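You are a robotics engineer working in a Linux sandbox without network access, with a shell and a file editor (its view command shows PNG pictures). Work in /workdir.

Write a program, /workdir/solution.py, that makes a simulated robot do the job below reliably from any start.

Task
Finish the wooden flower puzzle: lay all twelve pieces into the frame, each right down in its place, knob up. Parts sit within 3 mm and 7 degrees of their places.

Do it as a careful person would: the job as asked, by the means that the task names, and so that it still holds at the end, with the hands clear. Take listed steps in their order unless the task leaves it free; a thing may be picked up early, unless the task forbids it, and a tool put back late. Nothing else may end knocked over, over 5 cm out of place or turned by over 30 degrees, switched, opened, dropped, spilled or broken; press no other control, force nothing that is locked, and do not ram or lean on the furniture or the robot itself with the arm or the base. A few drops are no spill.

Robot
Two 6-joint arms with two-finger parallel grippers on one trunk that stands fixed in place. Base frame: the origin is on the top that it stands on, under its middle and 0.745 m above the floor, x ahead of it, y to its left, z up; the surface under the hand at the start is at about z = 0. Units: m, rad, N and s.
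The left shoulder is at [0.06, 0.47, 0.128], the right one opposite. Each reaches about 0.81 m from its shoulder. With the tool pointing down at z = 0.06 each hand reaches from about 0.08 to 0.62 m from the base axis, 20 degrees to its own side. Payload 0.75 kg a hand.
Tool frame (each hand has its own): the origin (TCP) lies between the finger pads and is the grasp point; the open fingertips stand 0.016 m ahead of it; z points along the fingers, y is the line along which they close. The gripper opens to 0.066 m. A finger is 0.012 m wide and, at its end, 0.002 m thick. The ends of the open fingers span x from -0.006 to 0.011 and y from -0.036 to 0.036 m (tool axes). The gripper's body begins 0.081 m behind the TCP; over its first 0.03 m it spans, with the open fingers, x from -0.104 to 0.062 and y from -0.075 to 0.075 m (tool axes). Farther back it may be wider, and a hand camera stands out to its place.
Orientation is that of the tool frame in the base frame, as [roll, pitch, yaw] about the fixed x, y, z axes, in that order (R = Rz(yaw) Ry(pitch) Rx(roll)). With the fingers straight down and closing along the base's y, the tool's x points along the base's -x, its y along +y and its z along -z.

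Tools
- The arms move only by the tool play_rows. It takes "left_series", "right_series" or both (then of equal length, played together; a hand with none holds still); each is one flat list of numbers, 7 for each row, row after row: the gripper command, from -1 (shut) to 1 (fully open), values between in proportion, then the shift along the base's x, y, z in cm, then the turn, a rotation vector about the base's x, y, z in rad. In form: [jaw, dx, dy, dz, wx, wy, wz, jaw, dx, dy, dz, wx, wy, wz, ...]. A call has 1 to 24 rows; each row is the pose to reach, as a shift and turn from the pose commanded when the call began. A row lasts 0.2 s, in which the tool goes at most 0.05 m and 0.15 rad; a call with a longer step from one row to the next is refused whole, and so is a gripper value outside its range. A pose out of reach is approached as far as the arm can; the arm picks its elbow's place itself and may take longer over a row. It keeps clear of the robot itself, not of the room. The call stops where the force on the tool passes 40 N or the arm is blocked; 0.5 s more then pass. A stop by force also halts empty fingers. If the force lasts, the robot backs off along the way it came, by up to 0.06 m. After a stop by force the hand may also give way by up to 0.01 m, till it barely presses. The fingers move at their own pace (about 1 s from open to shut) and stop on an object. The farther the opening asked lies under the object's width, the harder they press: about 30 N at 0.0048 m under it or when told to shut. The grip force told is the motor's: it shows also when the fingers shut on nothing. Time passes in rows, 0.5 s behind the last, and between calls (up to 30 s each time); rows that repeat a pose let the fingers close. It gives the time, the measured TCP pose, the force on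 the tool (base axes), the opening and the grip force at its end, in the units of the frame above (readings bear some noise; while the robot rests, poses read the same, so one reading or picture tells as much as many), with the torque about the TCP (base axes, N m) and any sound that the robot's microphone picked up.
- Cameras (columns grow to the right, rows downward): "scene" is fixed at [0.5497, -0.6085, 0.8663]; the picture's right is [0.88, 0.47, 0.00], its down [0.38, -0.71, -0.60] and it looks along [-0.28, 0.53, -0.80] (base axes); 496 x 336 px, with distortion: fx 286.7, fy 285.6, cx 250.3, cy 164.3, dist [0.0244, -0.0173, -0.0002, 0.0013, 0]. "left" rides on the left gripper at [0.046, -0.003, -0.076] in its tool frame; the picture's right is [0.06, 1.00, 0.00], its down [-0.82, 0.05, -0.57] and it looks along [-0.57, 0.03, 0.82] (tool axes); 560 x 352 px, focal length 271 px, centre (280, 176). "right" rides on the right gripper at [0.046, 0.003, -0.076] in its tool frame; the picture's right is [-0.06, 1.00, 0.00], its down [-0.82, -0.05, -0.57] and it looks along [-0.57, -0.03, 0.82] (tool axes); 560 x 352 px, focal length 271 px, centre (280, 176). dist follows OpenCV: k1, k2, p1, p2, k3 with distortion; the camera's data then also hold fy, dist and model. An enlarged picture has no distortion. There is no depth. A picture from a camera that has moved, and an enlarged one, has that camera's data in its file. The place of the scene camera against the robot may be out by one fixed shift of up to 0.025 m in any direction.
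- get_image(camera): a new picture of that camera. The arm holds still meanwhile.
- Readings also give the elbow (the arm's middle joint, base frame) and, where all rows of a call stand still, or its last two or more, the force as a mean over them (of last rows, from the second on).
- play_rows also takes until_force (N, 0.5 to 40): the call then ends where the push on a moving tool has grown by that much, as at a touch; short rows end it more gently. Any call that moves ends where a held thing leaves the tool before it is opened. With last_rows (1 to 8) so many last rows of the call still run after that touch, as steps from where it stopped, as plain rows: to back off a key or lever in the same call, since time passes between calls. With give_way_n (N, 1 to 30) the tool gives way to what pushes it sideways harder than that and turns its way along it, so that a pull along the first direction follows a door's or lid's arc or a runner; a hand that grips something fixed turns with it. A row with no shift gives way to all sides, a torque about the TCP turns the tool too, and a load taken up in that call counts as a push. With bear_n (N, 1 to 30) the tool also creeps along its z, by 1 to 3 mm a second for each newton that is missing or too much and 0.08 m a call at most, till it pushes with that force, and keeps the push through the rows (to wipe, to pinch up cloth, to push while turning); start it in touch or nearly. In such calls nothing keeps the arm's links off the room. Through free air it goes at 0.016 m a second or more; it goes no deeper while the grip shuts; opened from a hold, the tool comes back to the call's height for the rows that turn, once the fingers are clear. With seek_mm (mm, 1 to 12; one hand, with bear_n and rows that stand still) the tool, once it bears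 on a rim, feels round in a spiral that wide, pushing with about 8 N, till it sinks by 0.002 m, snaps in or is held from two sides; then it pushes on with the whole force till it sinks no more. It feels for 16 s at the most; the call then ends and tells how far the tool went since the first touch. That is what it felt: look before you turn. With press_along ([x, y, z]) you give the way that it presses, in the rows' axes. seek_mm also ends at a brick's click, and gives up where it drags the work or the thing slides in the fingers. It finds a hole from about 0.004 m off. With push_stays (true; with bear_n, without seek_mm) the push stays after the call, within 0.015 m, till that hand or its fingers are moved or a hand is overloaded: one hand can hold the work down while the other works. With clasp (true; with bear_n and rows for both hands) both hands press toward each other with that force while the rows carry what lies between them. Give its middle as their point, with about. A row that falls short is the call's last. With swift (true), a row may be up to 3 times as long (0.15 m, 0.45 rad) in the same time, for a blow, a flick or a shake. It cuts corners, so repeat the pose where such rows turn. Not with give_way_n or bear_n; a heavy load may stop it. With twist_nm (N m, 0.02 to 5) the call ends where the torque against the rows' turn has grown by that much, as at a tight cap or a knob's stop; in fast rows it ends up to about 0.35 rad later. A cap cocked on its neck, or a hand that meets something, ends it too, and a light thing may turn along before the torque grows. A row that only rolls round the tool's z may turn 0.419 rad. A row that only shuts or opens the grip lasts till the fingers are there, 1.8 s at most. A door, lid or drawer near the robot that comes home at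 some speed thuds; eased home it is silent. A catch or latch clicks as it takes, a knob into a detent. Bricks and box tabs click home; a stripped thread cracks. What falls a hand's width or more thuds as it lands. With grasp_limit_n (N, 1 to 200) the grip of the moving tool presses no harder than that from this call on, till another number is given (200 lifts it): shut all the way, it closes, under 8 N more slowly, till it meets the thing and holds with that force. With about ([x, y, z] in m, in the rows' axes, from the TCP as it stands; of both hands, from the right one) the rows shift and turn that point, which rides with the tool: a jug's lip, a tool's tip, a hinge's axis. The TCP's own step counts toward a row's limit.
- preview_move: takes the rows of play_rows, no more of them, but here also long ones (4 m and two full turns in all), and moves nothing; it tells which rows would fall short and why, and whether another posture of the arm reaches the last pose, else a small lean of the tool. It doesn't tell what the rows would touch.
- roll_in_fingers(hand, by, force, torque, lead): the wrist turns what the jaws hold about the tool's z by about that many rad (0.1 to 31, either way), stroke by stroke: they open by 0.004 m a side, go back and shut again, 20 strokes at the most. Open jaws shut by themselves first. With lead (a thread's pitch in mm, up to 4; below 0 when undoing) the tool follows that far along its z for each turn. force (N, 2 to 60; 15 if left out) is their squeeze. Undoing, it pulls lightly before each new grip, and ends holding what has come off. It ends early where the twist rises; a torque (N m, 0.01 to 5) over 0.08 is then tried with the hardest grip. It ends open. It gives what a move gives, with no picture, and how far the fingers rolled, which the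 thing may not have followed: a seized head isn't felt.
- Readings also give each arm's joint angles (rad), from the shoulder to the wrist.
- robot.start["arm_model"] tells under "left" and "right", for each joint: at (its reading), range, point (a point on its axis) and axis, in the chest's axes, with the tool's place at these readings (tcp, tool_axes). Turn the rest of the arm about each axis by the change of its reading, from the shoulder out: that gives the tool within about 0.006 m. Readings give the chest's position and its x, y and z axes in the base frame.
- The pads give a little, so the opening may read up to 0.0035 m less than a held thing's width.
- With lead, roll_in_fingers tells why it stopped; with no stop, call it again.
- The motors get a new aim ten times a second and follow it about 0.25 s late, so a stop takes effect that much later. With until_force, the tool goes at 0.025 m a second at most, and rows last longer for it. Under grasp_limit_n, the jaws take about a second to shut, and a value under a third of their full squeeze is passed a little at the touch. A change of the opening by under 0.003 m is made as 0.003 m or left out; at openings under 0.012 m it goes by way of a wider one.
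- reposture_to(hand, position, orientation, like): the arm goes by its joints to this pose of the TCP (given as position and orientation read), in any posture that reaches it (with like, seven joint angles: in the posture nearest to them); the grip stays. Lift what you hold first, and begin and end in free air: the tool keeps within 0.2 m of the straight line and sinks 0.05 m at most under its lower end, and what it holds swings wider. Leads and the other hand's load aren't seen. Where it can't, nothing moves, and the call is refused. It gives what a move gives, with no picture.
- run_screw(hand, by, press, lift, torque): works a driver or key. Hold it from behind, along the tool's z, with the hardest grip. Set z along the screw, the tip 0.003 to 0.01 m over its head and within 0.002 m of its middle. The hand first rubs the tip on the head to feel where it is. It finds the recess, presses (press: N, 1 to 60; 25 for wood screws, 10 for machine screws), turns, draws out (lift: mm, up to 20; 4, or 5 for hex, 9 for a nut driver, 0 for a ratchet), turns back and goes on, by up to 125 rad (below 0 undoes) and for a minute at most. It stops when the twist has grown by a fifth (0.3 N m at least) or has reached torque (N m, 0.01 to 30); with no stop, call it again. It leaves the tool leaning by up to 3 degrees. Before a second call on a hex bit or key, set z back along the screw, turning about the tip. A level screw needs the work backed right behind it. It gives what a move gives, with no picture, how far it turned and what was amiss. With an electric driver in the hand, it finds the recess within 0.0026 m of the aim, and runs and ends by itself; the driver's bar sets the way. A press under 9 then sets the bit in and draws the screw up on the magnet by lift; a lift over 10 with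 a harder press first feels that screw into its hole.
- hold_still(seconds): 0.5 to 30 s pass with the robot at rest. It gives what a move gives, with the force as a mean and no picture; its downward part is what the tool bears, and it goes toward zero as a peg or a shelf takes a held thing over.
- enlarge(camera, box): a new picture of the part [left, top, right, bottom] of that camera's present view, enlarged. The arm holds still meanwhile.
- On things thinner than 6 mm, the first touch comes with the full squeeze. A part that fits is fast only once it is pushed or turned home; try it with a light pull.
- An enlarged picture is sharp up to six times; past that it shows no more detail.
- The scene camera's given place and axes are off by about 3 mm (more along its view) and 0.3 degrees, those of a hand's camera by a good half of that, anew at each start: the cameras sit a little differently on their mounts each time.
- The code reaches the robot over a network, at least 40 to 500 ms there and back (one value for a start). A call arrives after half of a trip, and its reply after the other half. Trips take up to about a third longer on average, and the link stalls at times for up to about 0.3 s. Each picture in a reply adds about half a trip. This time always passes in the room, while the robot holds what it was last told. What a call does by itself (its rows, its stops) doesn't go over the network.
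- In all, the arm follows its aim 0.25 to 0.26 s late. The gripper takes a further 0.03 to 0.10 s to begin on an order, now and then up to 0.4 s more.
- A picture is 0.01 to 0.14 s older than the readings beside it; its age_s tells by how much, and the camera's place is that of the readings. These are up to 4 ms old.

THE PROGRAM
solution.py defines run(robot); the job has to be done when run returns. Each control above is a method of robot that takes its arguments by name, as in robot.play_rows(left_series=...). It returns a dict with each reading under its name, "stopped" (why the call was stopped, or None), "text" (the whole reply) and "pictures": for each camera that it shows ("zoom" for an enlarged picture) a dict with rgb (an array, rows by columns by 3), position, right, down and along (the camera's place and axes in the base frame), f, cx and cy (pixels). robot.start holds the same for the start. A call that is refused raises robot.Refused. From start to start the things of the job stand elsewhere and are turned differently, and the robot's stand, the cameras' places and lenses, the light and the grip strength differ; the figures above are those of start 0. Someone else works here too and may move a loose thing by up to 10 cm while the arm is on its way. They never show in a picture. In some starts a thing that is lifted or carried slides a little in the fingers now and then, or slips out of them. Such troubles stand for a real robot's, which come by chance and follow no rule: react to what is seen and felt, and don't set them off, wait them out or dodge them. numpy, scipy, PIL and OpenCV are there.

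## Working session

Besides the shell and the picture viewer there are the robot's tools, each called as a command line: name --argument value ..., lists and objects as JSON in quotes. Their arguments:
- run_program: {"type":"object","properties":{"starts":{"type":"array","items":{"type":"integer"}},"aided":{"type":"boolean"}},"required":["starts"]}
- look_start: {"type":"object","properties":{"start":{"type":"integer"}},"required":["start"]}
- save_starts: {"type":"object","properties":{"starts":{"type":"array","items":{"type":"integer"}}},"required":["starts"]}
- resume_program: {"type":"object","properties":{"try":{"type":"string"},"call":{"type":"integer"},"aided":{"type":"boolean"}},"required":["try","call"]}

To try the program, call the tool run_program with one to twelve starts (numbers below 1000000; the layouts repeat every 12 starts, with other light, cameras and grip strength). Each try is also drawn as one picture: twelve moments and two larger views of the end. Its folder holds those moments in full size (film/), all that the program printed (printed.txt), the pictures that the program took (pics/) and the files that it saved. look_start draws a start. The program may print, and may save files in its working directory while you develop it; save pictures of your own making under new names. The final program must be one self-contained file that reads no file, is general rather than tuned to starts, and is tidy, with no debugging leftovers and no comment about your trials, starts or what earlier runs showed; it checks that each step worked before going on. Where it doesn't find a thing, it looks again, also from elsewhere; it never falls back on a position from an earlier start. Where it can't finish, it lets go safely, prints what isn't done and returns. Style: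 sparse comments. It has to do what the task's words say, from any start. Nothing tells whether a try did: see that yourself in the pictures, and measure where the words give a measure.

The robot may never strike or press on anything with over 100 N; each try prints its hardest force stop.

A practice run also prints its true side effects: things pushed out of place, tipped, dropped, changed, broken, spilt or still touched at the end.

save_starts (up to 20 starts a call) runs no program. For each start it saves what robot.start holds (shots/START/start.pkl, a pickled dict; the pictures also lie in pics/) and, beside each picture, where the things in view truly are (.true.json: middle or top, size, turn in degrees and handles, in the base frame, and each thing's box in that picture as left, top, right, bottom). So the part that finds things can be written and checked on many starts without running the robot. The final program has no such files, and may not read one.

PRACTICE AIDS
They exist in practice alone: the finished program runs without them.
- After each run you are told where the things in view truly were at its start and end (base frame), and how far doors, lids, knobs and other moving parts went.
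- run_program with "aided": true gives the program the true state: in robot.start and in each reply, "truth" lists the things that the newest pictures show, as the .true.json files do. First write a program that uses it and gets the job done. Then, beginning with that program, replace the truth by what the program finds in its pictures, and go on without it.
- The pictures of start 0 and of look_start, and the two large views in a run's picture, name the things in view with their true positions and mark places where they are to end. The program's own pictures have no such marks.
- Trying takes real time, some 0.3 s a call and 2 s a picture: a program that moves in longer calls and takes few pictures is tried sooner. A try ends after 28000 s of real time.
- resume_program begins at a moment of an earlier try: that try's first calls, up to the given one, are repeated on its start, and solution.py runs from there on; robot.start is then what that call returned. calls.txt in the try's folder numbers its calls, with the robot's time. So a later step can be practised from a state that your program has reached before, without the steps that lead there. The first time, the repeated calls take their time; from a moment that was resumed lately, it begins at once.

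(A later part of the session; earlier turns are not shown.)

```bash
def knob_points(margin=0.0):
    ring = polar(KNOB_RADIUS + margin, np.arange(0, 360, 45))
    return np.r_[lift(ring), lift(ring, KNOB_HEIGHT)]


def body_points(kind, margin=0.0):
    outline = shrunk(kind.outline, -margin)
    return np.r_[lift(outline), lift(outline, -THICKNESS)]


def border(kind, T, step=2.0):
    """Points along the outline of a piece at T."""
    return put(T, np.r_[kind.outline, walk(kind.outline, step)[0]])


def trust_in(kind, found):
    """A fit's score, less for a piece that shows only in part."""
    whole = len(EDGES[kind](np.array([0, 0, 300.0])).first)
    return found.score * min(1.0, 0.15 + found.count / whole)


def identify(view, paint, point, reach=0.0):
    """The kind of that paint that fits best near a point, and its fit."""
    fits = [(kind, search_piece(view, kind, point, max(reach, 0.6 * kind.radius), 2)) for kind in KINDS if kind.paint == paint]
    return max(fits, key=lambda item: trust_in(*item))


def box_round(view, points):
    """A box for enlarge that takes in these points, at most sixfold."""
    pixels = np.clip(view.pixels(apply(inv(view.camera), points)), 0, (560, 352))
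    low, high = pixels.min(0), pixels.max(0)
    half = np.array([280, 176]) * np.clip(((high - low) / (560, 352)).max(), 1 / 6, 1)
    middle = np.clip((low + high) / 2, half, (560, 352) - half)
    return [int(v) for v in np.r_[middle - half, middle + half].round()]


class Scene:
    def __init__(self):
        self.frame, self.loose, self.dismissed = None, [], []
        self.slots = [Slot(kind, place) for kind in KINDS for place in kind.places]

    def filled(self):
        return [slot for slot in self.slots if slot.filled is not None]

    def empty(self, kind=None):
        return [slot for slot in self.slots if slot.filled is None and kind in (None, slot.kind)]

    def neighbours(self, slot):
        flower = (PETAL, MIDDLE)
        return [other for other in self.filled()
                if other is not slot and slot.kind in flower and other.kind in flower and distance(other.place, slot.place) < 40]

    def over_frame(self, point):
        return depth_in(FRAME_OUTLINE, apply(inv(self.frame), [point]))[0] > 0

    def on_frame(self):
        return [piece for piece in self.loose if self.over_frame(piece.T[:3, 3])]

    def edges(self):
        """The frame's edges that still show, and the lines on the pieces in it."""
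        keep = np.ones(len(FRAME_EDGES.first), bool)
        for slot in self.filled():
            keep &= depth_in(put(slot.filled, slot.kind.outline), FRAME_EDGES.first) < -2.5
        return Edges.join([FRAME_EDGES.only(keep)] + [SUNK_FACES[s.kind].moved(s.filled) for s in self.filled()])

    def masked(self, view, frame, held=None, but=None):
        """The view without the knobs in the frame, the loose pieces on it and the held one."""
        free, to_camera = view.free.copy(), inv(view.camera)
        for slot in self.filled():
            if slot is not but:
                view.hide(free, apply(to_camera @ frame @ slot.filled, knob_points(1)), 0)
        for piece in self.on_frame() + [held] * (held is not None):
            for points in (body_points(piece.kind, 1), knob_points(1)):
                view.hide(free, apply(to_camera @ piece.T, points), 0)
        return view.but(free=free)

    def track(self, view, held=None, wide=True):
        """Updates the frame's pose, as this view has it. False if it isn't near where it was."""
        edges, guesses = self.edges(), [self.frame]
        if wide:
            guesses += [levelled(T, FRAME_HEIGHT) for T in [refit_frame(self.masked(view, self.frame, held), edges, self.frame, 44).T]
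                        if T is not None]
        stages = narrowing(3 * view.f / (view.camera[2, 3] - FRAME_HEIGHT))
        found = best_of(fit([self.masked(view, T, held)], edges, T, stages, (3, 3, 2, 0.006, 0.006, 0.01), levelled(T, FRAME_HEIGHT))
                        for T in guesses)
        note('track', round(found.score, 2), found.count, difference(found.T, self.frame) * K)
        if found.score > 0.4 and found.count > 40:
            self.frame = found.T
        return self.frame is found.T

    def record(self, kind, T, trust):
        """Adds a sighting of a loose piece, in place of weaker ones at that spot."""
        if any(distance(self.frame @ slot.filled, T) < 15 for slot in self.filled()):
            return
        trust *= 0.7 ** sum(distance(other, T) < 30 for other in self.dismissed)
        rivals = [p for p in self.loose if distance(p.T, T) < (40 if p.kind is kind is STALK else 22)]
        if trust > 0.3 and all(p.trust < trust for p in rivals):
            self.loose = [p for p in self.loose if p not in rivals] + [Piece(kind, T, trust)]

    def spot_pieces(self, view):
        for paint, point in paint_spots(view):
            if not (-50 < point[0] < 700 and abs(point[1]) < 750 and np.linalg.norm(point - view.camera[:3, 3]) < 520):
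                continue
            if self.over_frame(point):
                point = view.on_plane(view.pixels(apply(inv(view.camera), point)), FRAME_HEIGHT + 4)[0]
            if all(distance(pose(point), self.frame @ s.filled) > 0.5 * s.kind.radius for s in self.filled()):
                kind, found = identify(view, paint, point)
                if found.T is not None:
                    self.record(kind, found.T, trust_in(kind, found))

    def leads(self, kind):
        """The best sightings of a kind, as many as there are places left for it."""
        return sorted((p for p in self.loose if p.kind is kind), key=lambda p: -p.trust)[:len(self.empty(kind))]

    def aim(self, slot):
        """The pose over a slot with the most room all round, and that room."""
        points = border(slot.kind, np.eye(4))
        recess = RECESSES[min(KINDS.index(slot.kind), len(RECESSES) - 1)]
        others = [put(other.filled, other.kind.outline) for other in self.neighbours(slot)]

        def shifted(x):
            return slot.place @ flat(x[0], x[1], x[2] / slot.kind.radius)

        def room(x):
            at = put(shifted(x), points)
            return min([depth_in(recess, at).min()] + [-depth_in(other, at).max() for other in others])

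        best = minimize(lambda x: 0.15 * np.linalg.norm(x * (1, 1, 2)) - min(room(x), 1.1), np.zeros(3), method='Nelder-Mead',
                        options={'initial_simplex': np.r_[np.zeros((1, 3)), -0.5 * np.eye(3)], 'xatol': 0.03, 'fatol': 0.01})
        return shifted(best.x), room(best.x)

    def intruder(self, slot):
        """The neighbour that reaches farthest into a slot."""
        return max(self.neighbours(slot), key=lambda s: depth_in(put(s.filled, s.kind.outline), border(slot.kind, slot.place)).max())

    def unseat(self, slot):
        T, slot.filled = self.frame @ slot.filled, None
        self.loose.append(Piece(slot.kind, T, 1.0))

    def obstacles(self, but=None):
        """Knobs and the frame's rim, as points (x, y, z, radius)."""
        knobs = [p.T for p in self.loose if p is not but and p.trust > 0.45] + [self.frame @ s.filled for s in self.filled()]
        rim = apply(self.frame, lift(walk(FRAME_OUTLINE, 8)[0]))
        return np.array([(*apply(T, (0, 0, KNOB_HEIGHT)), KNOB_RADIUS) for T in knobs] + [(*p, 0) for p in rim])


EOF
cat > src/g_plan.py <<'EOF'
# ---------------------------------------------------------------- choosing arms and grasps

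PAD = np.array([2.5, 0, 8.0])
GRIP_HEIGHT, PICK_OPENING, RELEASE_OPENING, TRAVEL_HEIGHT = 13.0, 36.0, 24.0, 95.0
TURNS, LEANS = np.array([(turn, lean) for turn in np.radians(np.arange(0, 360, 15))
                         for lean in (0, 0.12, -0.12, 0.24, -0.24, 0.36, -0.36)]).T
GRASPS = [hand_pose((0, 0, GRIP_HEIGHT), turn, lean) @ pose(-PAD) for turn, lean in zip(TURNS, LEANS)]
HAND_BODY = np.array([(x, y, -95) for x in (-104, -20, 80) for y in (-75, 0, 75)], float)
HANDOVER, FORBIDDEN = 1.2, 50.0


def aloft(T):
    return raised(T, TRAVEL_HEIGHT - T[2, 3])


def strain(arm, T):
    """A cost for working at a tool pose that grows toward the arm's limits and the post at the origin."""
    cost = 2 * tilt_of(T @ DOWN) ** 2 + 0.03 * max(0, 70 - np.linalg.norm(apply(T, HAND_BODY)[:, :2], axis=1).min())
    for S in (aloft(T), T):
        q = arm.joints_for(S, 0.05)
        if q is None:
            return FORBIDDEN
        room = np.minimum(q - arm.limits[:, 0], arm.limits[:, 1] - q)
        cost += 4 * max(0, 0.9 - q[2]) ** 2 + 20 * (np.maximum(0.2 - room, 0) ** 2).sum()
    return cost


def crowding(T, opening, obstacles):
    """How deep obstacles come into the room that the fingers need."""
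    x, y, z = apply(inv(T), obstacles[:, :3]).T
    up, radius = 18.5 - z, obstacles[:, 3]
    depth = np.minimum(9 + 0.2 * up + radius - np.abs(x - PAD[0]), opening / 2 + 5 + 0.55 * up + radius - np.abs(y))
    return np.minimum(depth, up).max(initial=0)


def grasp_costs(arm, T, opening, obstacles, grasps=GRASPS):
    """The cost of each grasp of a piece that lies at T."""
    if np.linalg.norm(T[:2, 3] - arm.points[1, :2]) > 720:
        return np.full(len(grasps), FORBIDDEN)
    return np.array([strain(arm, T @ G) + 0.3 * crowding(T @ G, opening, obstacles) for G in grasps])


class Planner:
    """Weighs the ways of getting pieces into slots, as things lie now."""

    def __init__(self, arms, scene):
        self.arms, self.scene, self.known = arms, scene, {}

    def picking(self, arm, piece):
        if (arm, piece) not in self.known:
            self.known[arm, piece] = grasp_costs(arm, piece.T, PICK_OPENING, self.scene.obstacles(piece))
        return self.known[arm, piece]

    def placing(self, arm, slot):
        if (arm, slot) not in self.known:
            T, obstacles = self.scene.frame @ slot.place, self.scene.obstacles()
            costs = grasp_costs(arm, T, RELEASE_OPENING, obstacles[np.hypot(*(obstacles[:, :2] - T[:2, 3]).T) > 18])
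            in_sight = np.array([apply(slot.place @ G, (35, 0, 0)) for G in GRASPS])
            costs += 0.006 * np.maximum(0, 45 - depth_in(FRAME_OUTLINE, in_sight))
            costs += 0.4 * np.cos(TURNS) ** 2 * (slot.kind is STALK)
            for failed_arm, turn in slot.tried:
                costs += (failed_arm is arm) * (0.1 + 0.4 * np.exp(-(wrap(TURNS - turn) / 0.4) ** 2))
            self.known[arm, slot] = costs
        return self.known[arm, slot]

    def direct(self, arm, piece, slot):
        """The cost of each grasp with which one arm does it all, and the turn in the slot that goes with it."""
        step = len(GRASPS) // slot.kind.symmetry
        placing = np.array([np.roll(self.placing(arm, slot), -k * step) for k in range(slot.kind.symmetry)])
        return self.picking(arm, piece) + placing.min(0), placing.argmin(0) * 2 * np.pi / slot.kind.symmetry

    def route(self, piece, slot):
        """The cost, the arm that picks, and the arm that goes on after a stop on the way, if there is one."""
        routes = [(self.direct(arm, piece, slot)[0].min(), arm, None) for arm in self.arms]
        routes += [(self.picking(first, piece).min() + self.placing(second, slot).min() + HANDOVER, first, second)
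                   for first in self.arms for second in self.arms]
        return min(routes, key=lambda route: route[0])

    def pairs(self, kind):
        """Pairs the sighted pieces of a kind with its empty slots, most pressing first."""
        scene = self.scene
        pieces, slots = scene.leads(kind), scene.empty(kind)
        costs = np.array([[self.route(p, s)[0] - (distance(p.T, scene.frame @ s.place) < 15) for s in slots] for p in pieces])
        rows, columns = linear_sum_assignment(costs.reshape(len(pieces), len(slots)))

        def order(pair):
            piece, slot = pair
            return not scene.over_frame(piece.T[:3, 3]), len(scene.neighbours(slot)) != 1, -min(self.placing(a, slot).min() for a in self.arms)
        return sorted(((pieces[r], slots[c]) for r, c in zip(rows, columns) if costs[r, c] < FORBIDDEN - 2), key=order)

    def covering(self, piece, slot):
        """Another loose piece that lies over a slot."""
        outline = put(self.scene.frame @ slot.place, slot.kind.outline)
        return next((p for p in self.scene.on_frame()
                     if p is not piece and p.trust > 0.45 and depth_in(outline, border(p.kind, p.T)).max() > 3), None)

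    def rest_spots(self, piece):
        """Level poses for a piece on free, solid parts of the frame's face, or else on the table beside it."""
        scene, kind = self.scene, piece.kind
        taken = [put(scene.frame @ s.place, s.kind.outline) for s in scene.slots if s.filled is not None or s.kind is not kind]
        taken += [put(p.T, p.kind.outline) for p in scene.loose if p is not piece]
        world = np.stack(np.meshgrid(np.arange(110, 520, 12.0), np.arange(-156, 157, 12.0)), -1).reshape(-1, 2)
        local = put(inv(scene.frame), world)
        inside = depth_in(FRAME_OUTLINE, local)
        solid = (inside > 16) & np.all([depth_in(recess, local) < -16 for recess in RECESSES], 0)
        beside = (inside < -kind.radius - 8) & (np.abs(world[:, 1]) < 100)
        far = np.max([np.linalg.norm(world - arm.points[1, :2], axis=1) for arm in self.arms], 0) + 30 * beside
        for k in [k for k in np.argsort(far) if solid[k] or beside[k]][:40]:
            poses = [flat(*world[k], yaw, THICKNESS + FRAME_HEIGHT * solid[k]) for yaw in np.radians(np.arange(0, 360, 30))]
            yield [T for T in poses if all(depth_in(outline, border(kind, T, 8)).max() < -4 for outline in taken)]

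    def stopover(self, piece, slot, first, second):
        """The cost, the first arm's grasp and the pose of the best rest on the way."""
        picking, placing = self.picking(first, piece), self.placing(second, slot)
        ins, outs = np.argsort(picking)[:24], np.argsort(placing)[:12]
        obstacles, best, count = self.scene.obstacles(piece), (FORBIDDEN, None, None), 0
        for poses in self.rest_spots(piece):
            for T in poses:
                down = picking[ins] + grasp_costs(first, T, RELEASE_OPENING, obstacles, [GRASPS[k] for k in ins])
                on = placing[outs] + grasp_costs(second, T, PICK_OPENING, obstacles, [GRASPS[k] for k in outs])
                best = min(best, (down.min() + on.min(), ins[down.argmin()], T), key=lambda option: option[0])
                count += 1
            if count > 40 and best[1] is not None:
                break
        return best


EOF
git status 2>/dev/null | head -1; rm src/g_job.py
cat > src/h_job.py <<'EOF'
# ---------------------------------------------------------------- lowering a piece


class Descent:
    """Lowers a held piece onto a goal in small steps, steering by the readings. The joints keep their line only
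    while they move, so it doesn't stop on the way, and the fine steering is left to the wrist."""

    def __init__(self, arm, kind, held, goal):
        self.arm, self.kind, self.held, self.goal = arm, kind, held, goal
        self.out = unit(goal[:2, 3] - arm.points[1, :2])
        self.aside = outward(self.out)
        self.free_forces = []

    @property
    def error(self):
        return difference(self.arm.tool @ self.held, self.goal)

    @property
    def height(self):
        return self.error[2]

    @property
    def load(self):
        return self.arm.upward_force - np.median(self.free_forces[-5:])

    def correction(self):
        def past_friction(error, dead, least):
            return -np.sign(error) * max(0.9 * abs(error), least) * (abs(error) > dead)
        error = self.error
        shift = -0.5 * (error[:2] @ self.out) * self.out + past_friction(error[:2] @ self.aside, 0.18, 0.35) * self.aside
        return np.r_[shift, past_friction(error[5], 0.15 / self.kind.radius, 0.002)]

    def approach(self, height):
        """Through free air, with the whole arm."""
        for _ in range(30):
            x, y, yaw = self.correction()
            tilt = self.error[3:5]
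            self.arm.nudge(np.r_[x, y, -2.5, -0.7 * tilt * (np.hypot(*tilt) > 0.008), yaw])
            trace(self, 'a')
            if self.free_forces and self.load > 9:
                raise Setback('the piece met something on its way down')
            self.free_forces.append(self.arm.upward_force)
            if self.height < height and len(self.free_forces) > 3:
                return

    def press(self, clear):
        """Goes on down till the piece bears on something. Above the height `clear` it can't."""
        for _ in range(30):
            if self.load > (3.0 if self.height < clear else 8.0):
                return
            before = self.height
            self.arm.nudge([0, 0, -1.3, 0, 0, 0], self.correction() * (self.load < 1.5))
            trace(self, 'p')
            if self.height > clear and self.height < before - 0.5:
                self.free_forces.append(self.arm.upward_force)

    def sweep(self):
        """Slides the piece to and fro across its goal till it sinks."""
        start, way = self.height, -np.sign(self.error[:2] @ self.out) or 1
        for way in (way, -way):
            for _ in range(7):
                if way * self.error[:2] @ self.out > 1.2:
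                    break
                self.arm.nudge(np.r_[way * self.out, -0.8 * (self.load < 2.5), 0, 0, 0])
                trace(self, 's')
                if self.height < start - 1.2:
                    return True
        return False

    def ease(self):
        """Takes the load off."""
        for _ in range(4):
            if self.load > 0:
                self.arm.nudge([0, 0, 1.2, 0, 0, 0])
                trace(self, 'e')

    def push(self, goal):
        """Slides the piece along the floor of its recess, as far toward another goal as it goes."""
        self.goal, way = goal, goal[:2, 0]
        for _ in range(7):
            if self.error[:2] @ way < -0.4:
                self.arm.nudge(np.zeros(6), self.correction())
                trace(self, 'h')


# ---------------------------------------------------------------- the job


class Job:
    def __init__(self, robot):
        self.arms = [Arm(robot, 'right'), Arm(robot, 'left')]
        self.scene, self.active = Scene(), None
        self.load, self.held = None, None

    # ------------------------------------------------------------ getting about

    def park(self, arm):
        self.go(arm, hand_pose((280, arm.sign * 400, 220), 0))

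    def use(self, arm):
        if self.active not in (None, arm):
            self.park(self.active)
        self.active = arm

    def go(self, arm, T):
        """Goes to a tool pose by way of the travelling height."""
        here = arm.tool
        near = distance(here, T) < 12 and np.linalg.norm(rotvec(T @ inv(here))) < 0.2
        way = [] if near else [aloft(S) for S in (here, T) if S[2, 3] < TRAVEL_HEIGHT - 10]
        arm.move(*[S for S in way if arm.joints_for(S, 0.0) is not None], T)

    def view_pose(self, arm, point, height, turn=0.0, aside=0.0):
        """A pose in reach from which the camera sees a point beside the fingers."""
        radial = np.arctan2(*(point[:2] - arm.points[1, :2])[::-1])
        for back in (0, 30, 60, 100, 150):
            for yaw, lean in ((radial + turn, 0), (radial, 0), (radial, 0.2), (radial, -0.2), (radial, 0.35)):
                along = np.array([np.cos(yaw), np.sin(yaw)])
                spot = point[:2] + along * (10 - back - lean * (height - point[2])) + aside * outward(along)
                T = hand_pose((*spot, height), yaw, lean)
                if arm.joints_for(T, 0.08) is not None:
                    return T
        raise Setback('that spot is out of reach')

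    def nearest_arm(self, T):
        return min(self.arms, key=lambda arm: np.linalg.norm(T[:2, 3] - arm.points[1, :2]) - 50 * (arm is self.active))

    # ------------------------------------------------------------ looking round

    def search_frame(self, arm):
        """Returns a view that shows the frame, and its fit."""
        for x, y, yaw in ((350, 90, -1.57), (300, 60, -0.6), (380, 170, -1.2), (250, 80, -1.0), (330, 30, -2.0), (300, 200, -1.3),
                          (240, 120, -2.2), (450, 180, -1.6)):
            T = hand_pose((x, arm.sign * y, 240), arm.sign * yaw, 0.1)
            if arm.joints_for(T) is None:
                continue
            self.go(arm, T)
            for box in (None, [130, 0, 430, 189]):
                view, edges = arm.look(box), self.scene.edges()
                found = find_frame(view, edges)
                if found.score < 0.45 and self.scene.frame is not None:
                    found = refit_frame(view, edges, self.scene.frame, 40 * view.zoom)
                note('search', round(found.score, 2), found.count)
                if found.score > 0.42 and found.count > 200:
                    return view, found
        raise Setback('the frame was not found')

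    def sight_frame(self, arm, count):
        """Adds sightings of the frame from several poses to the calibration; returns its largest misfit."""
        scene, wanted = self.scene, len(arm.sightings) + count
        self.use(arm)
        view, found = self.search_frame(arm)
        arm.sightings.append((arm.q, inv(found.T) @ view.camera))
        scene.frame, misfit = calibrate(self.arms, found.T)
        way = scene.frame[:2, 3] - arm.points[1, :2]
        spot = scene.frame[:2, 3] - unit(way) * max(20, np.linalg.norm(way) - 490)
        for turn, height, aside in ((1.3, 130, 0), (2.5, 100, 30), (0, 90, -30), (-1.3, 150, -20), (-2.5, 110, 20),
                                    (0.7, 170, 10), (-0.7, 100, 0), (-1.9, 160, 0), (1.9, 160, 0)):
            T = hand_pose((*(spot + aside * outward(unit(way))), height), np.arctan2(way[1], way[0]) - arm.sign * turn)
            if len(arm.sightings) < wanted and arm.joints_for(T) is not None:
                self.go(arm, T)
                view = arm.look()
                found = refit_frame(view, scene.edges(), scene.frame)
                if found.score > 0.45 and found.count > 120:
                    arm.sightings.append((arm.q, inv(found.T) @ view.camera))
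                    scene.frame, misfit = calibrate(self.arms, scene.frame)
        note('sighted', arm.side, len(arm.sightings), round(misfit, 2), scene.frame[:3, 3], arm.offset * 1e3)
        return misfit if len(arm.sightings) >= wanted - count // 3 else np.inf

    def calibrate(self):
        """The first arm looks again at the end, which tells whether the frame lay still all the while."""
        for arm in self.arms:
            arm.sightings, arm.offset, arm.mount = [], np.zeros(6), arm.read_mount
            self.park(arm)
        if any(self.sight_frame(arm, count) > 3.0 for arm, count in zip(self.arms * 2, (6, 6, 1))):
            raise Setback('the views of the frame do not agree')

    def locate_frame(self, arm, view):
        """Updates the frame's pose from a view, or else by a search from above. True if the view sufficed."""
        held = self.load and Piece(self.load.kind, arm.tool @ self.held, 1.0)
        if self.scene.track(view, held):
            return True
        before, riders = self.scene.frame, self.scene.on_frame()
        self.scene.frame = levelled(self.search_frame(arm)[1].T, FRAME_HEIGHT)
        for piece in riders:
            piece.T = self.scene.frame @ inv(before) @ piece.T
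        return False

    def survey(self, arm, turn=0.0):
        self.use(arm)
        for x, y in ((220, 170), (380, 170), (460, 300), (370, 330), (330, 480), (200, 300)) + ((300, 40), (400, 70)) * (turn != 0):
            T = hand_pose((x, arm.sign * y, 240), arm.sign * turn, -0.1)
            if arm.joints_for(T) is not None:
                self.go(arm, T)
                self.scene.spot_pieces(arm.look())
        note('survey', [(p.kind.name, float(round(p.trust, 2)), p.T[:2, 3].round().tolist()) for p in self.scene.loose])

    def inspect(self, arm, piece):
        """Measures a piece from close by."""
        scene = self.scene
        for turn in (0.0, 1.0, -1.0):
            self.go(arm, self.view_pose(arm, piece.T[:3, 3], TRAVEL_HEIGHT, turn))
            view = arm.look()
            kind, found = identify(view, piece.kind.paint, piece.T[:3, 3], 25)
            found = best_of([found, fit_piece(view, kind, piece.T)])
            if found.score > 0.3:
                view = arm.look(box_round(view, apply(found.T, np.r_[body_points(kind, 5), knob_points()])))
                found = best_of([fit_piece(view, kind, found.T), search_piece(view, kind, found.T[:3, 3], 8)])
            note('inspect', kind.name, round(found.score, 2), found.count, difference(found.T, piece.T) * K)
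            if found.score > 0.42 and all(distance(scene.frame @ slot.filled, found.T) > 15 for slot in scene.filled()):
                piece.kind, piece.T, piece.trust = kind, found.T, 1.0
                scene.loose = [p for p in scene.loose if p is piece or distance(p.T, piece.T) > 22]
                return
        scene.loose.remove(piece)
        scene.dismissed.append(piece.T)
        self.go(arm, self.view_pose(arm, piece.T[:3, 3], 220))
        scene.spot_pieces(arm.look())
        raise Setback(f'the {piece.kind.name} is not where it was')

    def check(self, arm, slot):
        """Looks at a filled slot from two sides. A piece that isn't right down in it counts as loose again."""
        scene, views, tries = self.scene, [], 0
        while len(views) < 2:
            self.go(arm, self.view_pose(arm, (scene.frame @ slot.place)[:3, 3], 105, 0.4 * tries, (-50, 50)[len(views)]))
            view = arm.look()
            if self.locate_frame(arm, view):
                views.append((view, scene.frame))
            elif (tries := tries + 1) > 2:
                raise Setback('the frame does not show from close by')
        for other in scene.filled():
            masked = [scene.masked(view, frame, but=other).but(camera=inv(frame) @ view.camera) for view, frame in views]
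            share = min(view.sees(apply(other.filled, lift(border(other.kind, np.eye(4))))).mean() for view in masked)
            if other is slot or share > 0.6:
                found = fit(masked, SUNK[other.kind], other.filled, narrowing(5), (3, 3, 3, 0.05, 0.05, 0.1))
                other.checked = found.score > 0.42 and other.seats(found.T)
                note('check' + '!' * (other is slot), other.kind.name, other.checked, round(share, 2), round(found.score, 2), found.count, twist(inv(other.place) @ found.T) * K)
                if other.checked:
                    other.filled = levelled(found.T, other.place[2, 3])
        if not slot.checked:
            scene.unseat(slot)

    # ------------------------------------------------------------ handling

    def pick(self, arm, piece, grasp):
        """Takes a piece by its knob."""
        kind, arm.jaw = piece.kind, PICK_OPENING
        self.go(arm, piece.T @ pose((0, 0, 32)) @ grasp)
        for height in (32, 0):
            target = piece.T @ pose((0, 0, height)) @ grasp
            arm.move(raised(target, 3), pace=10)
            arm.settle(target, 3 if height else 1.5)
            view = arm.look(box_round(arm.sight(), apply(piece.T, np.r_[body_points(kind, 5), knob_points()])))
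            found = fit_piece(view, kind, piece.T, 4.0 if height else 2.0, (3, 3, 2, 0.05, 0.05, 0.05))
            note('pick', height, round(found.score, 2), found.count, twist(inv(piece.T) @ found.T) * K, twist(inv(arm.tool) @ target) * K)
            if found.score < 0.33:
                raise Setback(f'the {kind.name} is not under the hand')
            piece.T = found.T
        arm.settle(piece.T @ grasp, 2.0)
        self.held = inv(arm.tool) @ piece.T
        self.held[1, 3] = -self.held[1, 2] * GRIP_HEIGHT
        arm.grip(0)
        if not arm.holds_knob:
            raise Setback('the fingers missed the knob')
        self.load = piece
        self.scene.loose.remove(piece)
        arm.move(piece.T @ pose((0, 0, 15)) @ grasp, aloft(piece.T @ grasp), pace=15)

    def measure_held(self, arm):
        """Measures how the piece sits in the fingers."""
        kind, T, sight = self.load.kind, arm.tool @ self.held, arm.sight()
        if not arm.holds_knob:
            raise Setback(f'the {kind.name} slipped out')
        points = apply(T, lift(walk(shrunk(kind.outline, -5), 3)[0]))
        view = arm.look(box_round(sight, points[sight.sees(points)] if sight.sees(points).any() else points))
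        stages, spread = narrowing(3 * view.f / 105), (3, 3, 3, 0.06, 0.06, 0.1)
        found = fit([view], FACES[kind], T, stages, spread)
        if found.score < 0.5:
            slipped = [T @ pose((0, 0, z), (0, 0, yaw)) for z in (-7, -3, 0, 4) for yaw in np.linspace(-0.4, 0.4, 9)]
            found = best_of([found] + [fit([view], FACES[kind], S, stages, spread)
                                       for S in slide(view, FACES[kind], slipped, view.f / 13, round(view.f / 250, 1))[:5]])
        new = inv(arm.tool) @ found.T
        note('held', round(found.score, 2), found.count, 'change', twist(inv(self.held) @ new) * K, 'knob', apply(new, (0, 0, GRIP_HEIGHT)), 'axis', new[:2, 2] * 1e3)
        if found.score < 0.33:
            raise Setback(f'the {kind.name} does not show in the fingers')
        self.held = new

    def hover(self, arm, place):
        """Brings the held piece over a place in the frame, and measures both."""
        for _ in range(3):
            before = self.scene.frame @ place
            self.go(arm, raised(before, 45) @ inv(self.held))
            self.measure_held(arm)
            if self.locate_frame(arm, arm.look()) and distance(before, self.scene.frame @ place) < 12:
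                return
        raise Setback('the frame does not show under the piece')

    def insert(self, arm, slot, aim, home):
        """Lowers the held piece into its slot at `aim`, slides it to `home` and lets go."""
        scene, kind = self.scene, slot.kind
        for aside in (0.0, 0.5, -0.5):
            self.hover(arm, aim)
            for height in (45, 28):
                arm.move(raised(scene.frame @ aim, height) @ inv(self.held), pace=10)
            descent = Descent(arm, kind, self.held, scene.frame @ aim)
            descent.approach(15)
            scene.track(arm.look(), Piece(kind, arm.tool @ self.held, 1.0), wide=False)
            descent.goal = pose((*(aside * descent.aside), 0)) @ scene.frame @ aim
            descent.press(9)
            for _ in range(2):
                if descent.height > 1.6 and descent.sweep():
                    descent.press(9)
            trace(descent, None)
            if descent.height < 3.8:
                break
        descent.ease()
        if home is not None and descent.height < 3.8:
            descent.push(scene.frame @ home)
        trace(descent, None)
        slot.filled = levelled(inv(scene.frame) @ arm.tool @ self.held, slot.place[2, 3])
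        self.release(arm)

    def set_down(self, arm, T):
        """Stands the held piece on whatever is under T."""
        self.go(arm, raised(T, 45) @ inv(self.held))
        arm.move(raised(T, 30) @ inv(self.held), pace=10)
        descent = Descent(arm, self.load.kind, self.held, T)
        descent.approach(18)
        descent.press(12)
        descent.ease()
        trace(descent, None)
        self.scene.loose.append(Piece(self.load.kind, arm.tool @ self.held, 1.0))
        self.release(arm)

    def release(self, arm):
        self.load = None
        arm.grip(RELEASE_OPENING)
        arm.rise(35)
        arm.jaw = OPEN

    def recover(self):
        """Empties the hand and takes it up. A piece that it has lost is looked for."""
        arm, piece = self.active, self.load
        if piece and arm.holds_knob:
            try:
                return self.set_down(arm, piece.T)
            except Setback as setback:
                print(f'Setback: {setback}')
        if arm.jaw == 0:
            self.release(arm)
        self.load = None
        if arm.tool[2, 3] < TRAVEL_HEIGHT - 10:
            arm.rise(TRAVEL_HEIGHT - arm.tool[2, 3])
        if piece:
            arm.jaw = OPEN
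            self.go(arm, self.view_pose(arm, arm.tool[:3, 3] * (1, 1, 0), 200))
            self.scene.spot_pieces(arm.look())

    # ------------------------------------------------------------ the course of the job

    def transfer(self, piece, slot):
        """Takes a piece to its slot, or a stage of the way there."""
        scene, kind = self.scene, slot.kind
        _, arm, second = Planner(self.arms, scene).route(piece, slot)
        self.use(arm)
        self.inspect(arm, piece)
        if piece.kind is not kind:
            return
        planner = Planner(self.arms, scene)
        costs, turns = planner.direct(arm, piece, slot)
        cost, grasp, rest = planner.stopover(piece, slot, arm, second) if second or costs.min() >= FORBIDDEN else (FORBIDDEN, None, None)
        note('=====', kind.name, scene.slots.index(slot), arm.side, round(costs.min(), 2), round(cost, 2), np.degrees([TURNS[costs.argmin()], LEANS[costs.argmin()]]))
        if cost + 0.5 * HANDOVER < min(costs.min(), FORBIDDEN):
            self.pick(arm, piece, GRASPS[grasp])
            self.hover(arm, inv(scene.frame) @ rest)
            return self.set_down(arm, rest)
        grasp = costs.argmin()
        slot.tried.append((arm, TURNS[grasp] + turns[grasp]))
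        if costs[grasp] >= FORBIDDEN:
            raise Setback(f'no grasp takes the {kind.name} to its place')
        self.pick(arm, piece, GRASPS[grasp])
        aim, room = scene.aim(slot)
        note('aim', twist(inv(slot.place) @ aim) * K, round(room, 2))
        self.insert(arm, slot, aim @ flat(0, 0, turns[grasp]), slot.place @ pose((0.8, 0, 0)) if kind is PETAL else None)
        for other in scene.filled():
            other.checked = False
        self.check(arm, slot)

    def next_pair(self):
        """Pieces that lie on the frame come first, the flower's middle after its petals."""
        scene, planner = self.scene, Planner(self.arms, self.scene)
        lying = [piece.kind for piece in scene.on_frame()]
        for kind in sorted(KINDS, key=lambda kind: kind not in lying):
            if kind is MIDDLE and scene.empty(PETAL):
                continue
            for piece, slot in planner.pairs(kind):
                if len(slot.tried) < 8:
                    return piece, slot

    def step(self):
        """Does the next thing that needs doing. False if there is none."""
        scene, pair = self.scene, self.next_pair()
        if pair:
            piece, slot = pair
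            if scene.neighbours(slot) and len(slot.tried) % 2 == 0 and scene.aim(slot)[1] < (0.45 if slot.tried else 0.15):
                slot.tried.append((None, 0.0))
                scene.unseat(scene.intruder(slot))
            else:
                self.transfer(piece, slot)
        elif scene.empty():
            if not self.survey_turns:
                return False
            turn = self.survey_turns.pop(0)
            for arm in sorted(self.arms, key=lambda arm: arm is not self.active):
                self.survey(arm, turn)
        else:
            slot = next((slot for slot in scene.slots[::-1] if not slot.checked), None)
            if slot is None:
                return False
            self.use(self.nearest_arm(scene.frame @ slot.place))
            self.check(self.active, slot)
        return True

    def run(self):
        calibrated, self.survey_turns = False, [0.0, -0.9, 0.9, -1.8, 0.0, 1.8, -0.4]
        for _ in range(90):
            try:
                if not calibrated:
                    self.calibrate()
                    calibrated = True
                if not self.step():
                    break
            except Setback as setback:
                print(f'Setback: {setback}')
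                note('SETBACK', setback)
                try:
                    if self.active:
                        self.recover()
                except Setback as setback:
                    print(f'Setback: {setback}')
        try:
            self.use(None)
        except Setback as setback:
            print(f'Setback: {setback}')
        left = [slot.kind.name for slot in self.scene.slots if slot.filled is None or not slot.checked]
        print('Not done: ' + ', '.join(left) if left else 'All twelve pieces lie in their places.')


def run(robot):
    Job(robot).run()
EOF
cat > dev/hooks.py <<'EOF'



import pickle, traceback, sys
np.set_printoptions(precision=1,suppress=True,linewidth=220)
K=np.array([1,1,1,1e3,1e3,1e3])
LOG=[];NOTES=open('notes.txt','w');JOB=[];CLOCK=[0]
def note(*a): print(f'[{len(LOG)} {CLOCK[0]:.0f}s]',*a,file=NOTES,flush=True)
TR=[]
def trace(d,tag):
    if tag is None:
        note('descent',' '.join(TR),'| tilt',d.error[3:5]*1e3);TR.clear();return
    e=d.error;TR.append(f'{tag}({e[:2]@d.out:.1f} {e[:2]@d.aside:.1f} z{e[2]:.1f} y{e[5]*1e3:.0f} F{d.arm.upward_force:.0f})')
_look=Arm.look
def look(self,box=None):
    v=_look(self,box);j=JOB[0]
    LOG.append(dict(tag=sys._getframe(1).f_code.co_name,side=self.side,rgb=v.rgb,f=v.f,cx=v.centre[0]+.5,cy=v.centre[1]+.5,camera=v.camera,mount=self.mount,opening=self.opening,q=self.q.copy(),tool=self.tool,
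      frame=j.scene.frame,filled=[s.filled for s in j.scene.slots],held=j.held,load=j.load and j.load.kind.name,loose=[(p.kind.name,p.T,p.trust) for p in j.scene.loose]))
    return v
Arm.look=look
_read=Arm.read
def read(self,reply):
    CLOCK[0]=reply['time'];_read(self,reply)
    if reply.get('stopped') or 'out of reach' in reply.get('text',''): note('STOP',reply['text'][:400].replace('\n',' '))
Arm.read=read
def run(robot):
    JOB.append(Job(robot))
    try: JOB[0].run()
    finally: pickle.dump((None,JOB[0].scene.frame,LOG),open('log.pkl','wb'))
EOF
cat > dev/lib.py <<'EOF'
import sys,glob,pickle,time,json
K=None
def note(*a): pass
def trace(*a): pass
exec(''.join(open(f).read() for f in sorted(glob.glob('/workdir/src/[a-h]_*.py'))))
K=np.array([1,1,1,1e3,1e3,1e3])
np.set_printoptions(precision=2,suppress=True,linewidth=170)
def view_of(l): return View(l,l['camera'],l['mount'],l['opening'])
def draw(view,edges,T,img=None,col=(255,0,0),k=1):
    img=cv2.resize(view.rgb,None,fx=k,fy=k,interpolation=cv2.INTER_CUBIC) if img is None else img
    C=inv(view.camera)@T
    e=edges(inv(C)[:3,3]) if callable(edges) else edges
    for p in view.pixels(apply(C,e.first)):
        if np.abs(p).max()<5000: cv2.circle(img,tuple((((p+.5)*k-.5)*16).round().astype(int)),12,col,-1,cv2.LINE_AA,4)
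    return img
def kind_of(name): return next(k for k in KINDS if k.name in name)
def scene_of(l):
    s=Scene();s.frame=l['frame']
    for slot,f in zip(s.slots,l['filled']): slot.filled=f
    s.loose=[Piece(kind_of(n),T,t) for n,T,t in l['loose']]
    return s
def save(ims,cols=3):
    ims=list(ims)
    while len(ims)%cols: ims.append(ims[0]*0)
    cv2.imwrite('/workdir/pics/sheet.png',np.vstack([np.hstack(ims[k:k+cols]) for k in range(0,len(ims),cols)])[...,::-1])
EOF
cat > dev/t25.py <<'EOF'
import sys;sys.path.insert(0,'dev')
from lib import *
for n in map(int,sys.argv[1:]):
    class R: start=pickle.load(open(f'shots/{n}/start.pkl','rb'))
    job=Job(R);sc=job.scene;things={}
    for f in glob.glob(f'shots/{n}/pics/*.true.json'):
        for t in json.load(open(f))['things']: things[t['name'],tuple(t['centre'])]=t
    for t in things.values():
        c=np.array(t['centre'])*1e3
        if t['name']=='puzzle frame': sc.frame=flat(c[0],c[1],np.radians(t['yaw']),18)
        elif t['name'].endswith('piece'): sc.loose.append(Piece(kind_of(t['name']),flat(c[0],c[1],np.radians(t['yaw']),15),1))
    t0=time.time();out=[]
    for it in range(24):
        pair=job.next_pair()
        if not pair: break
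        piece,slot=pair;pl=Planner(job.arms,sc)
        c,arm,second=pl.route(piece,slot)
        costs,turns=pl.direct(arm,piece,slot)
        if second:
            cost,g,rest=pl.stopover(piece,slot,arm,second)
            if cost+.5*HANDOVER<min(costs.min(),FORBIDDEN):
                out.append(f'[{piece.kind.name} direct {costs.min():.1f} via {cost:.1f} {arm.side[0]}{second.side[0]} {rest[:3,3].round()}]');piece.T=rest;continue
        aim,room=sc.aim(slot)
        out.append(f'{slot.kind.name.split()[0]}{sc.slots.index(slot)}{arm.side[0].upper()} {costs.min():.1f}'+(f' {(twist(inv(slot.place)@aim)*K)[[0,1,5]].round(1)} {room:.2f}' if n==0 else ''))
        slot.filled=slot.place@pose((.4*(slot.kind is PETAL),0,0));sc.loose.remove(piece)
    print(n,sc.frame[:2,3],round(time.time()-t0),'s left',len(sc.empty()),', '.join(out),flush=True)
EOF
(python dev/t25.py 0 1 2 3 4 5 & python dev/t25.py 6 7 8 9 10 11; wait)
```

```text
6 [342.  -9.] 29 s left 0 large0L 0.3, long1R 0.0, broad2R 0.0, small3L 0.3, stalk4L 0.0, petal10R 0.3, petal5L 0.3, petal9R 0.1, petal6L 0.0, petal8R 0.1, petal7L 0.0, middle11R 0.3
0 [308. -21.] 40 s left 0 large0L 0.0 [0. 0. 0.] 0.50, long1R 0.0 [0. 0. 0.] 0.50, broad2R 0.0 [0. 0. 0.] 0.50, small3L 0.0 [0. 0. 0.] 0.50, stalk4L 0.1 [0. 0. 0.] 0.50, petal5L 0.0 [-2.   0.   1.1] 1.10, petal6R 0.0 [-0.4  0.  -0.5] 0.61, petal7R 0.0 [-0.4  0.  -0.5] 0.61, petal8L 0.0 [-0.4  0.  -0.5] 0.61, petal9L 0.0 [-0.4  0.  -0.5] 0.61, petal10R 0.0 [-0.4  0.  -0. ] 0.61, middle11R 0.0 [0. 0. 0.] 1.01
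7 [326. -17.] 33 s left 0 large0L 0.0, long1R 0.3, broad2R 0.1, small3L 0.1, stalk4L 0.0, petal8L 0.2, petal9L 0.4, petal7L 0.5, petal6R 0.0, petal5R 0.0, petal10R 0.0, middle11R 0.0
1 [354.  -9.] 31 s left 0 large0L 0.0, long1R 0.6, broad2R 0.2, small3L 0.1, stalk4L 0.0, petal7L 0.6, petal8L 0.3, petal9L 0.5, petal6R 0.0, petal5R 0.0, petal10R 0.0, middle11R 0.0
8 [341.  -6.] 30 s left 0 large0L 0.5, long1R 0.0, broad2R 0.0, small3L 0.2, stalk4L 0.1, petal10L 0.1, petal9R 0.2, petal5L 0.0, petal6L 0.0, petal7R 0.5, petal8R 0.2, middle11R 0.5
2 [334.  -9.] 35 s left 0 large0L 0.0, long1R 0.3, broad2R 0.0, small3L 0.0, stalk4L 0.0, petal9L 0.0, petal10L 0.0, petal8L 0.0, petal5R 0.0, petal6R 0.0, petal7R 0.0, middle11R 0.0
9 [403. -21.] 32 s left 0 [large leaf direct 50.0 via 0.0 lr [146.   0.   7.]], large0R 0.0, long1R 0.0, broad2R 0.0, small3L 1.1, stalk4L 0.4, petal10L 0.6, petal5L 0.4, petal9R 0.5, petal8R 0.3, petal6L 0.1, petal7R 0.7, middle11R 0.8
3 [371. -35.] 25 s left 0 large0L 1.1, long1R 0.0, broad2R 0.0, small3L 0.9, stalk4L 0.2, petal5L 0.5, petal10R 0.4, petal9R 0.1, petal8R 0.1, petal6L 0.1, petal7L 0.1, middle11R 0.3
10 [318. -20.] 28 s left 0 large0L 0.0, long1R 0.3, broad2R 0.1, small3L 0.1, stalk4L 0.0, petal8L 0.2, petal7L 0.5, petal9L 0.4, petal6R 0.0, petal5R 0.0, petal10R 0.0, middle11R 0.0
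4 [330.  80.] 49 s left 0 large0L 0.0, [long leaf direct 50.0 via 0.0 rl [242.   0.  25.]], long1L 0.0, [broad leaf direct 50.0 via 0.0 rl [242.   0.  25.]], broad2L 0.0, small3L 0.0, stalk4L 0.0, petal6L 0.1, petal5R 0.0, petal7L 0.0, petal8L 0.0, petal10R 0.0, petal9R 0.0, middle11R 0.1
11 [323. -21.] 27 s left 0 large0L 0.0, long1R 0.3, broad2R 0.1, small3L 0.1, stalk4L 0.0, petal8L 0.2, petal9L 0.5, petal7L 0.5, petal6R 0.0, petal5R 0.0, petal10R 0.0, middle11R 0.0
5 [331. -28.] 27 s left 0 large0L 0.0, long1R 0.3, broad2R 0.1, small3L 0.1, stalk4L 0.0, petal8L 0.3, petal9L 0.5, petal7L 0.6, petal6R 0.0, petal5R 0.0, petal10R 0.0, middle11R 0.0
```

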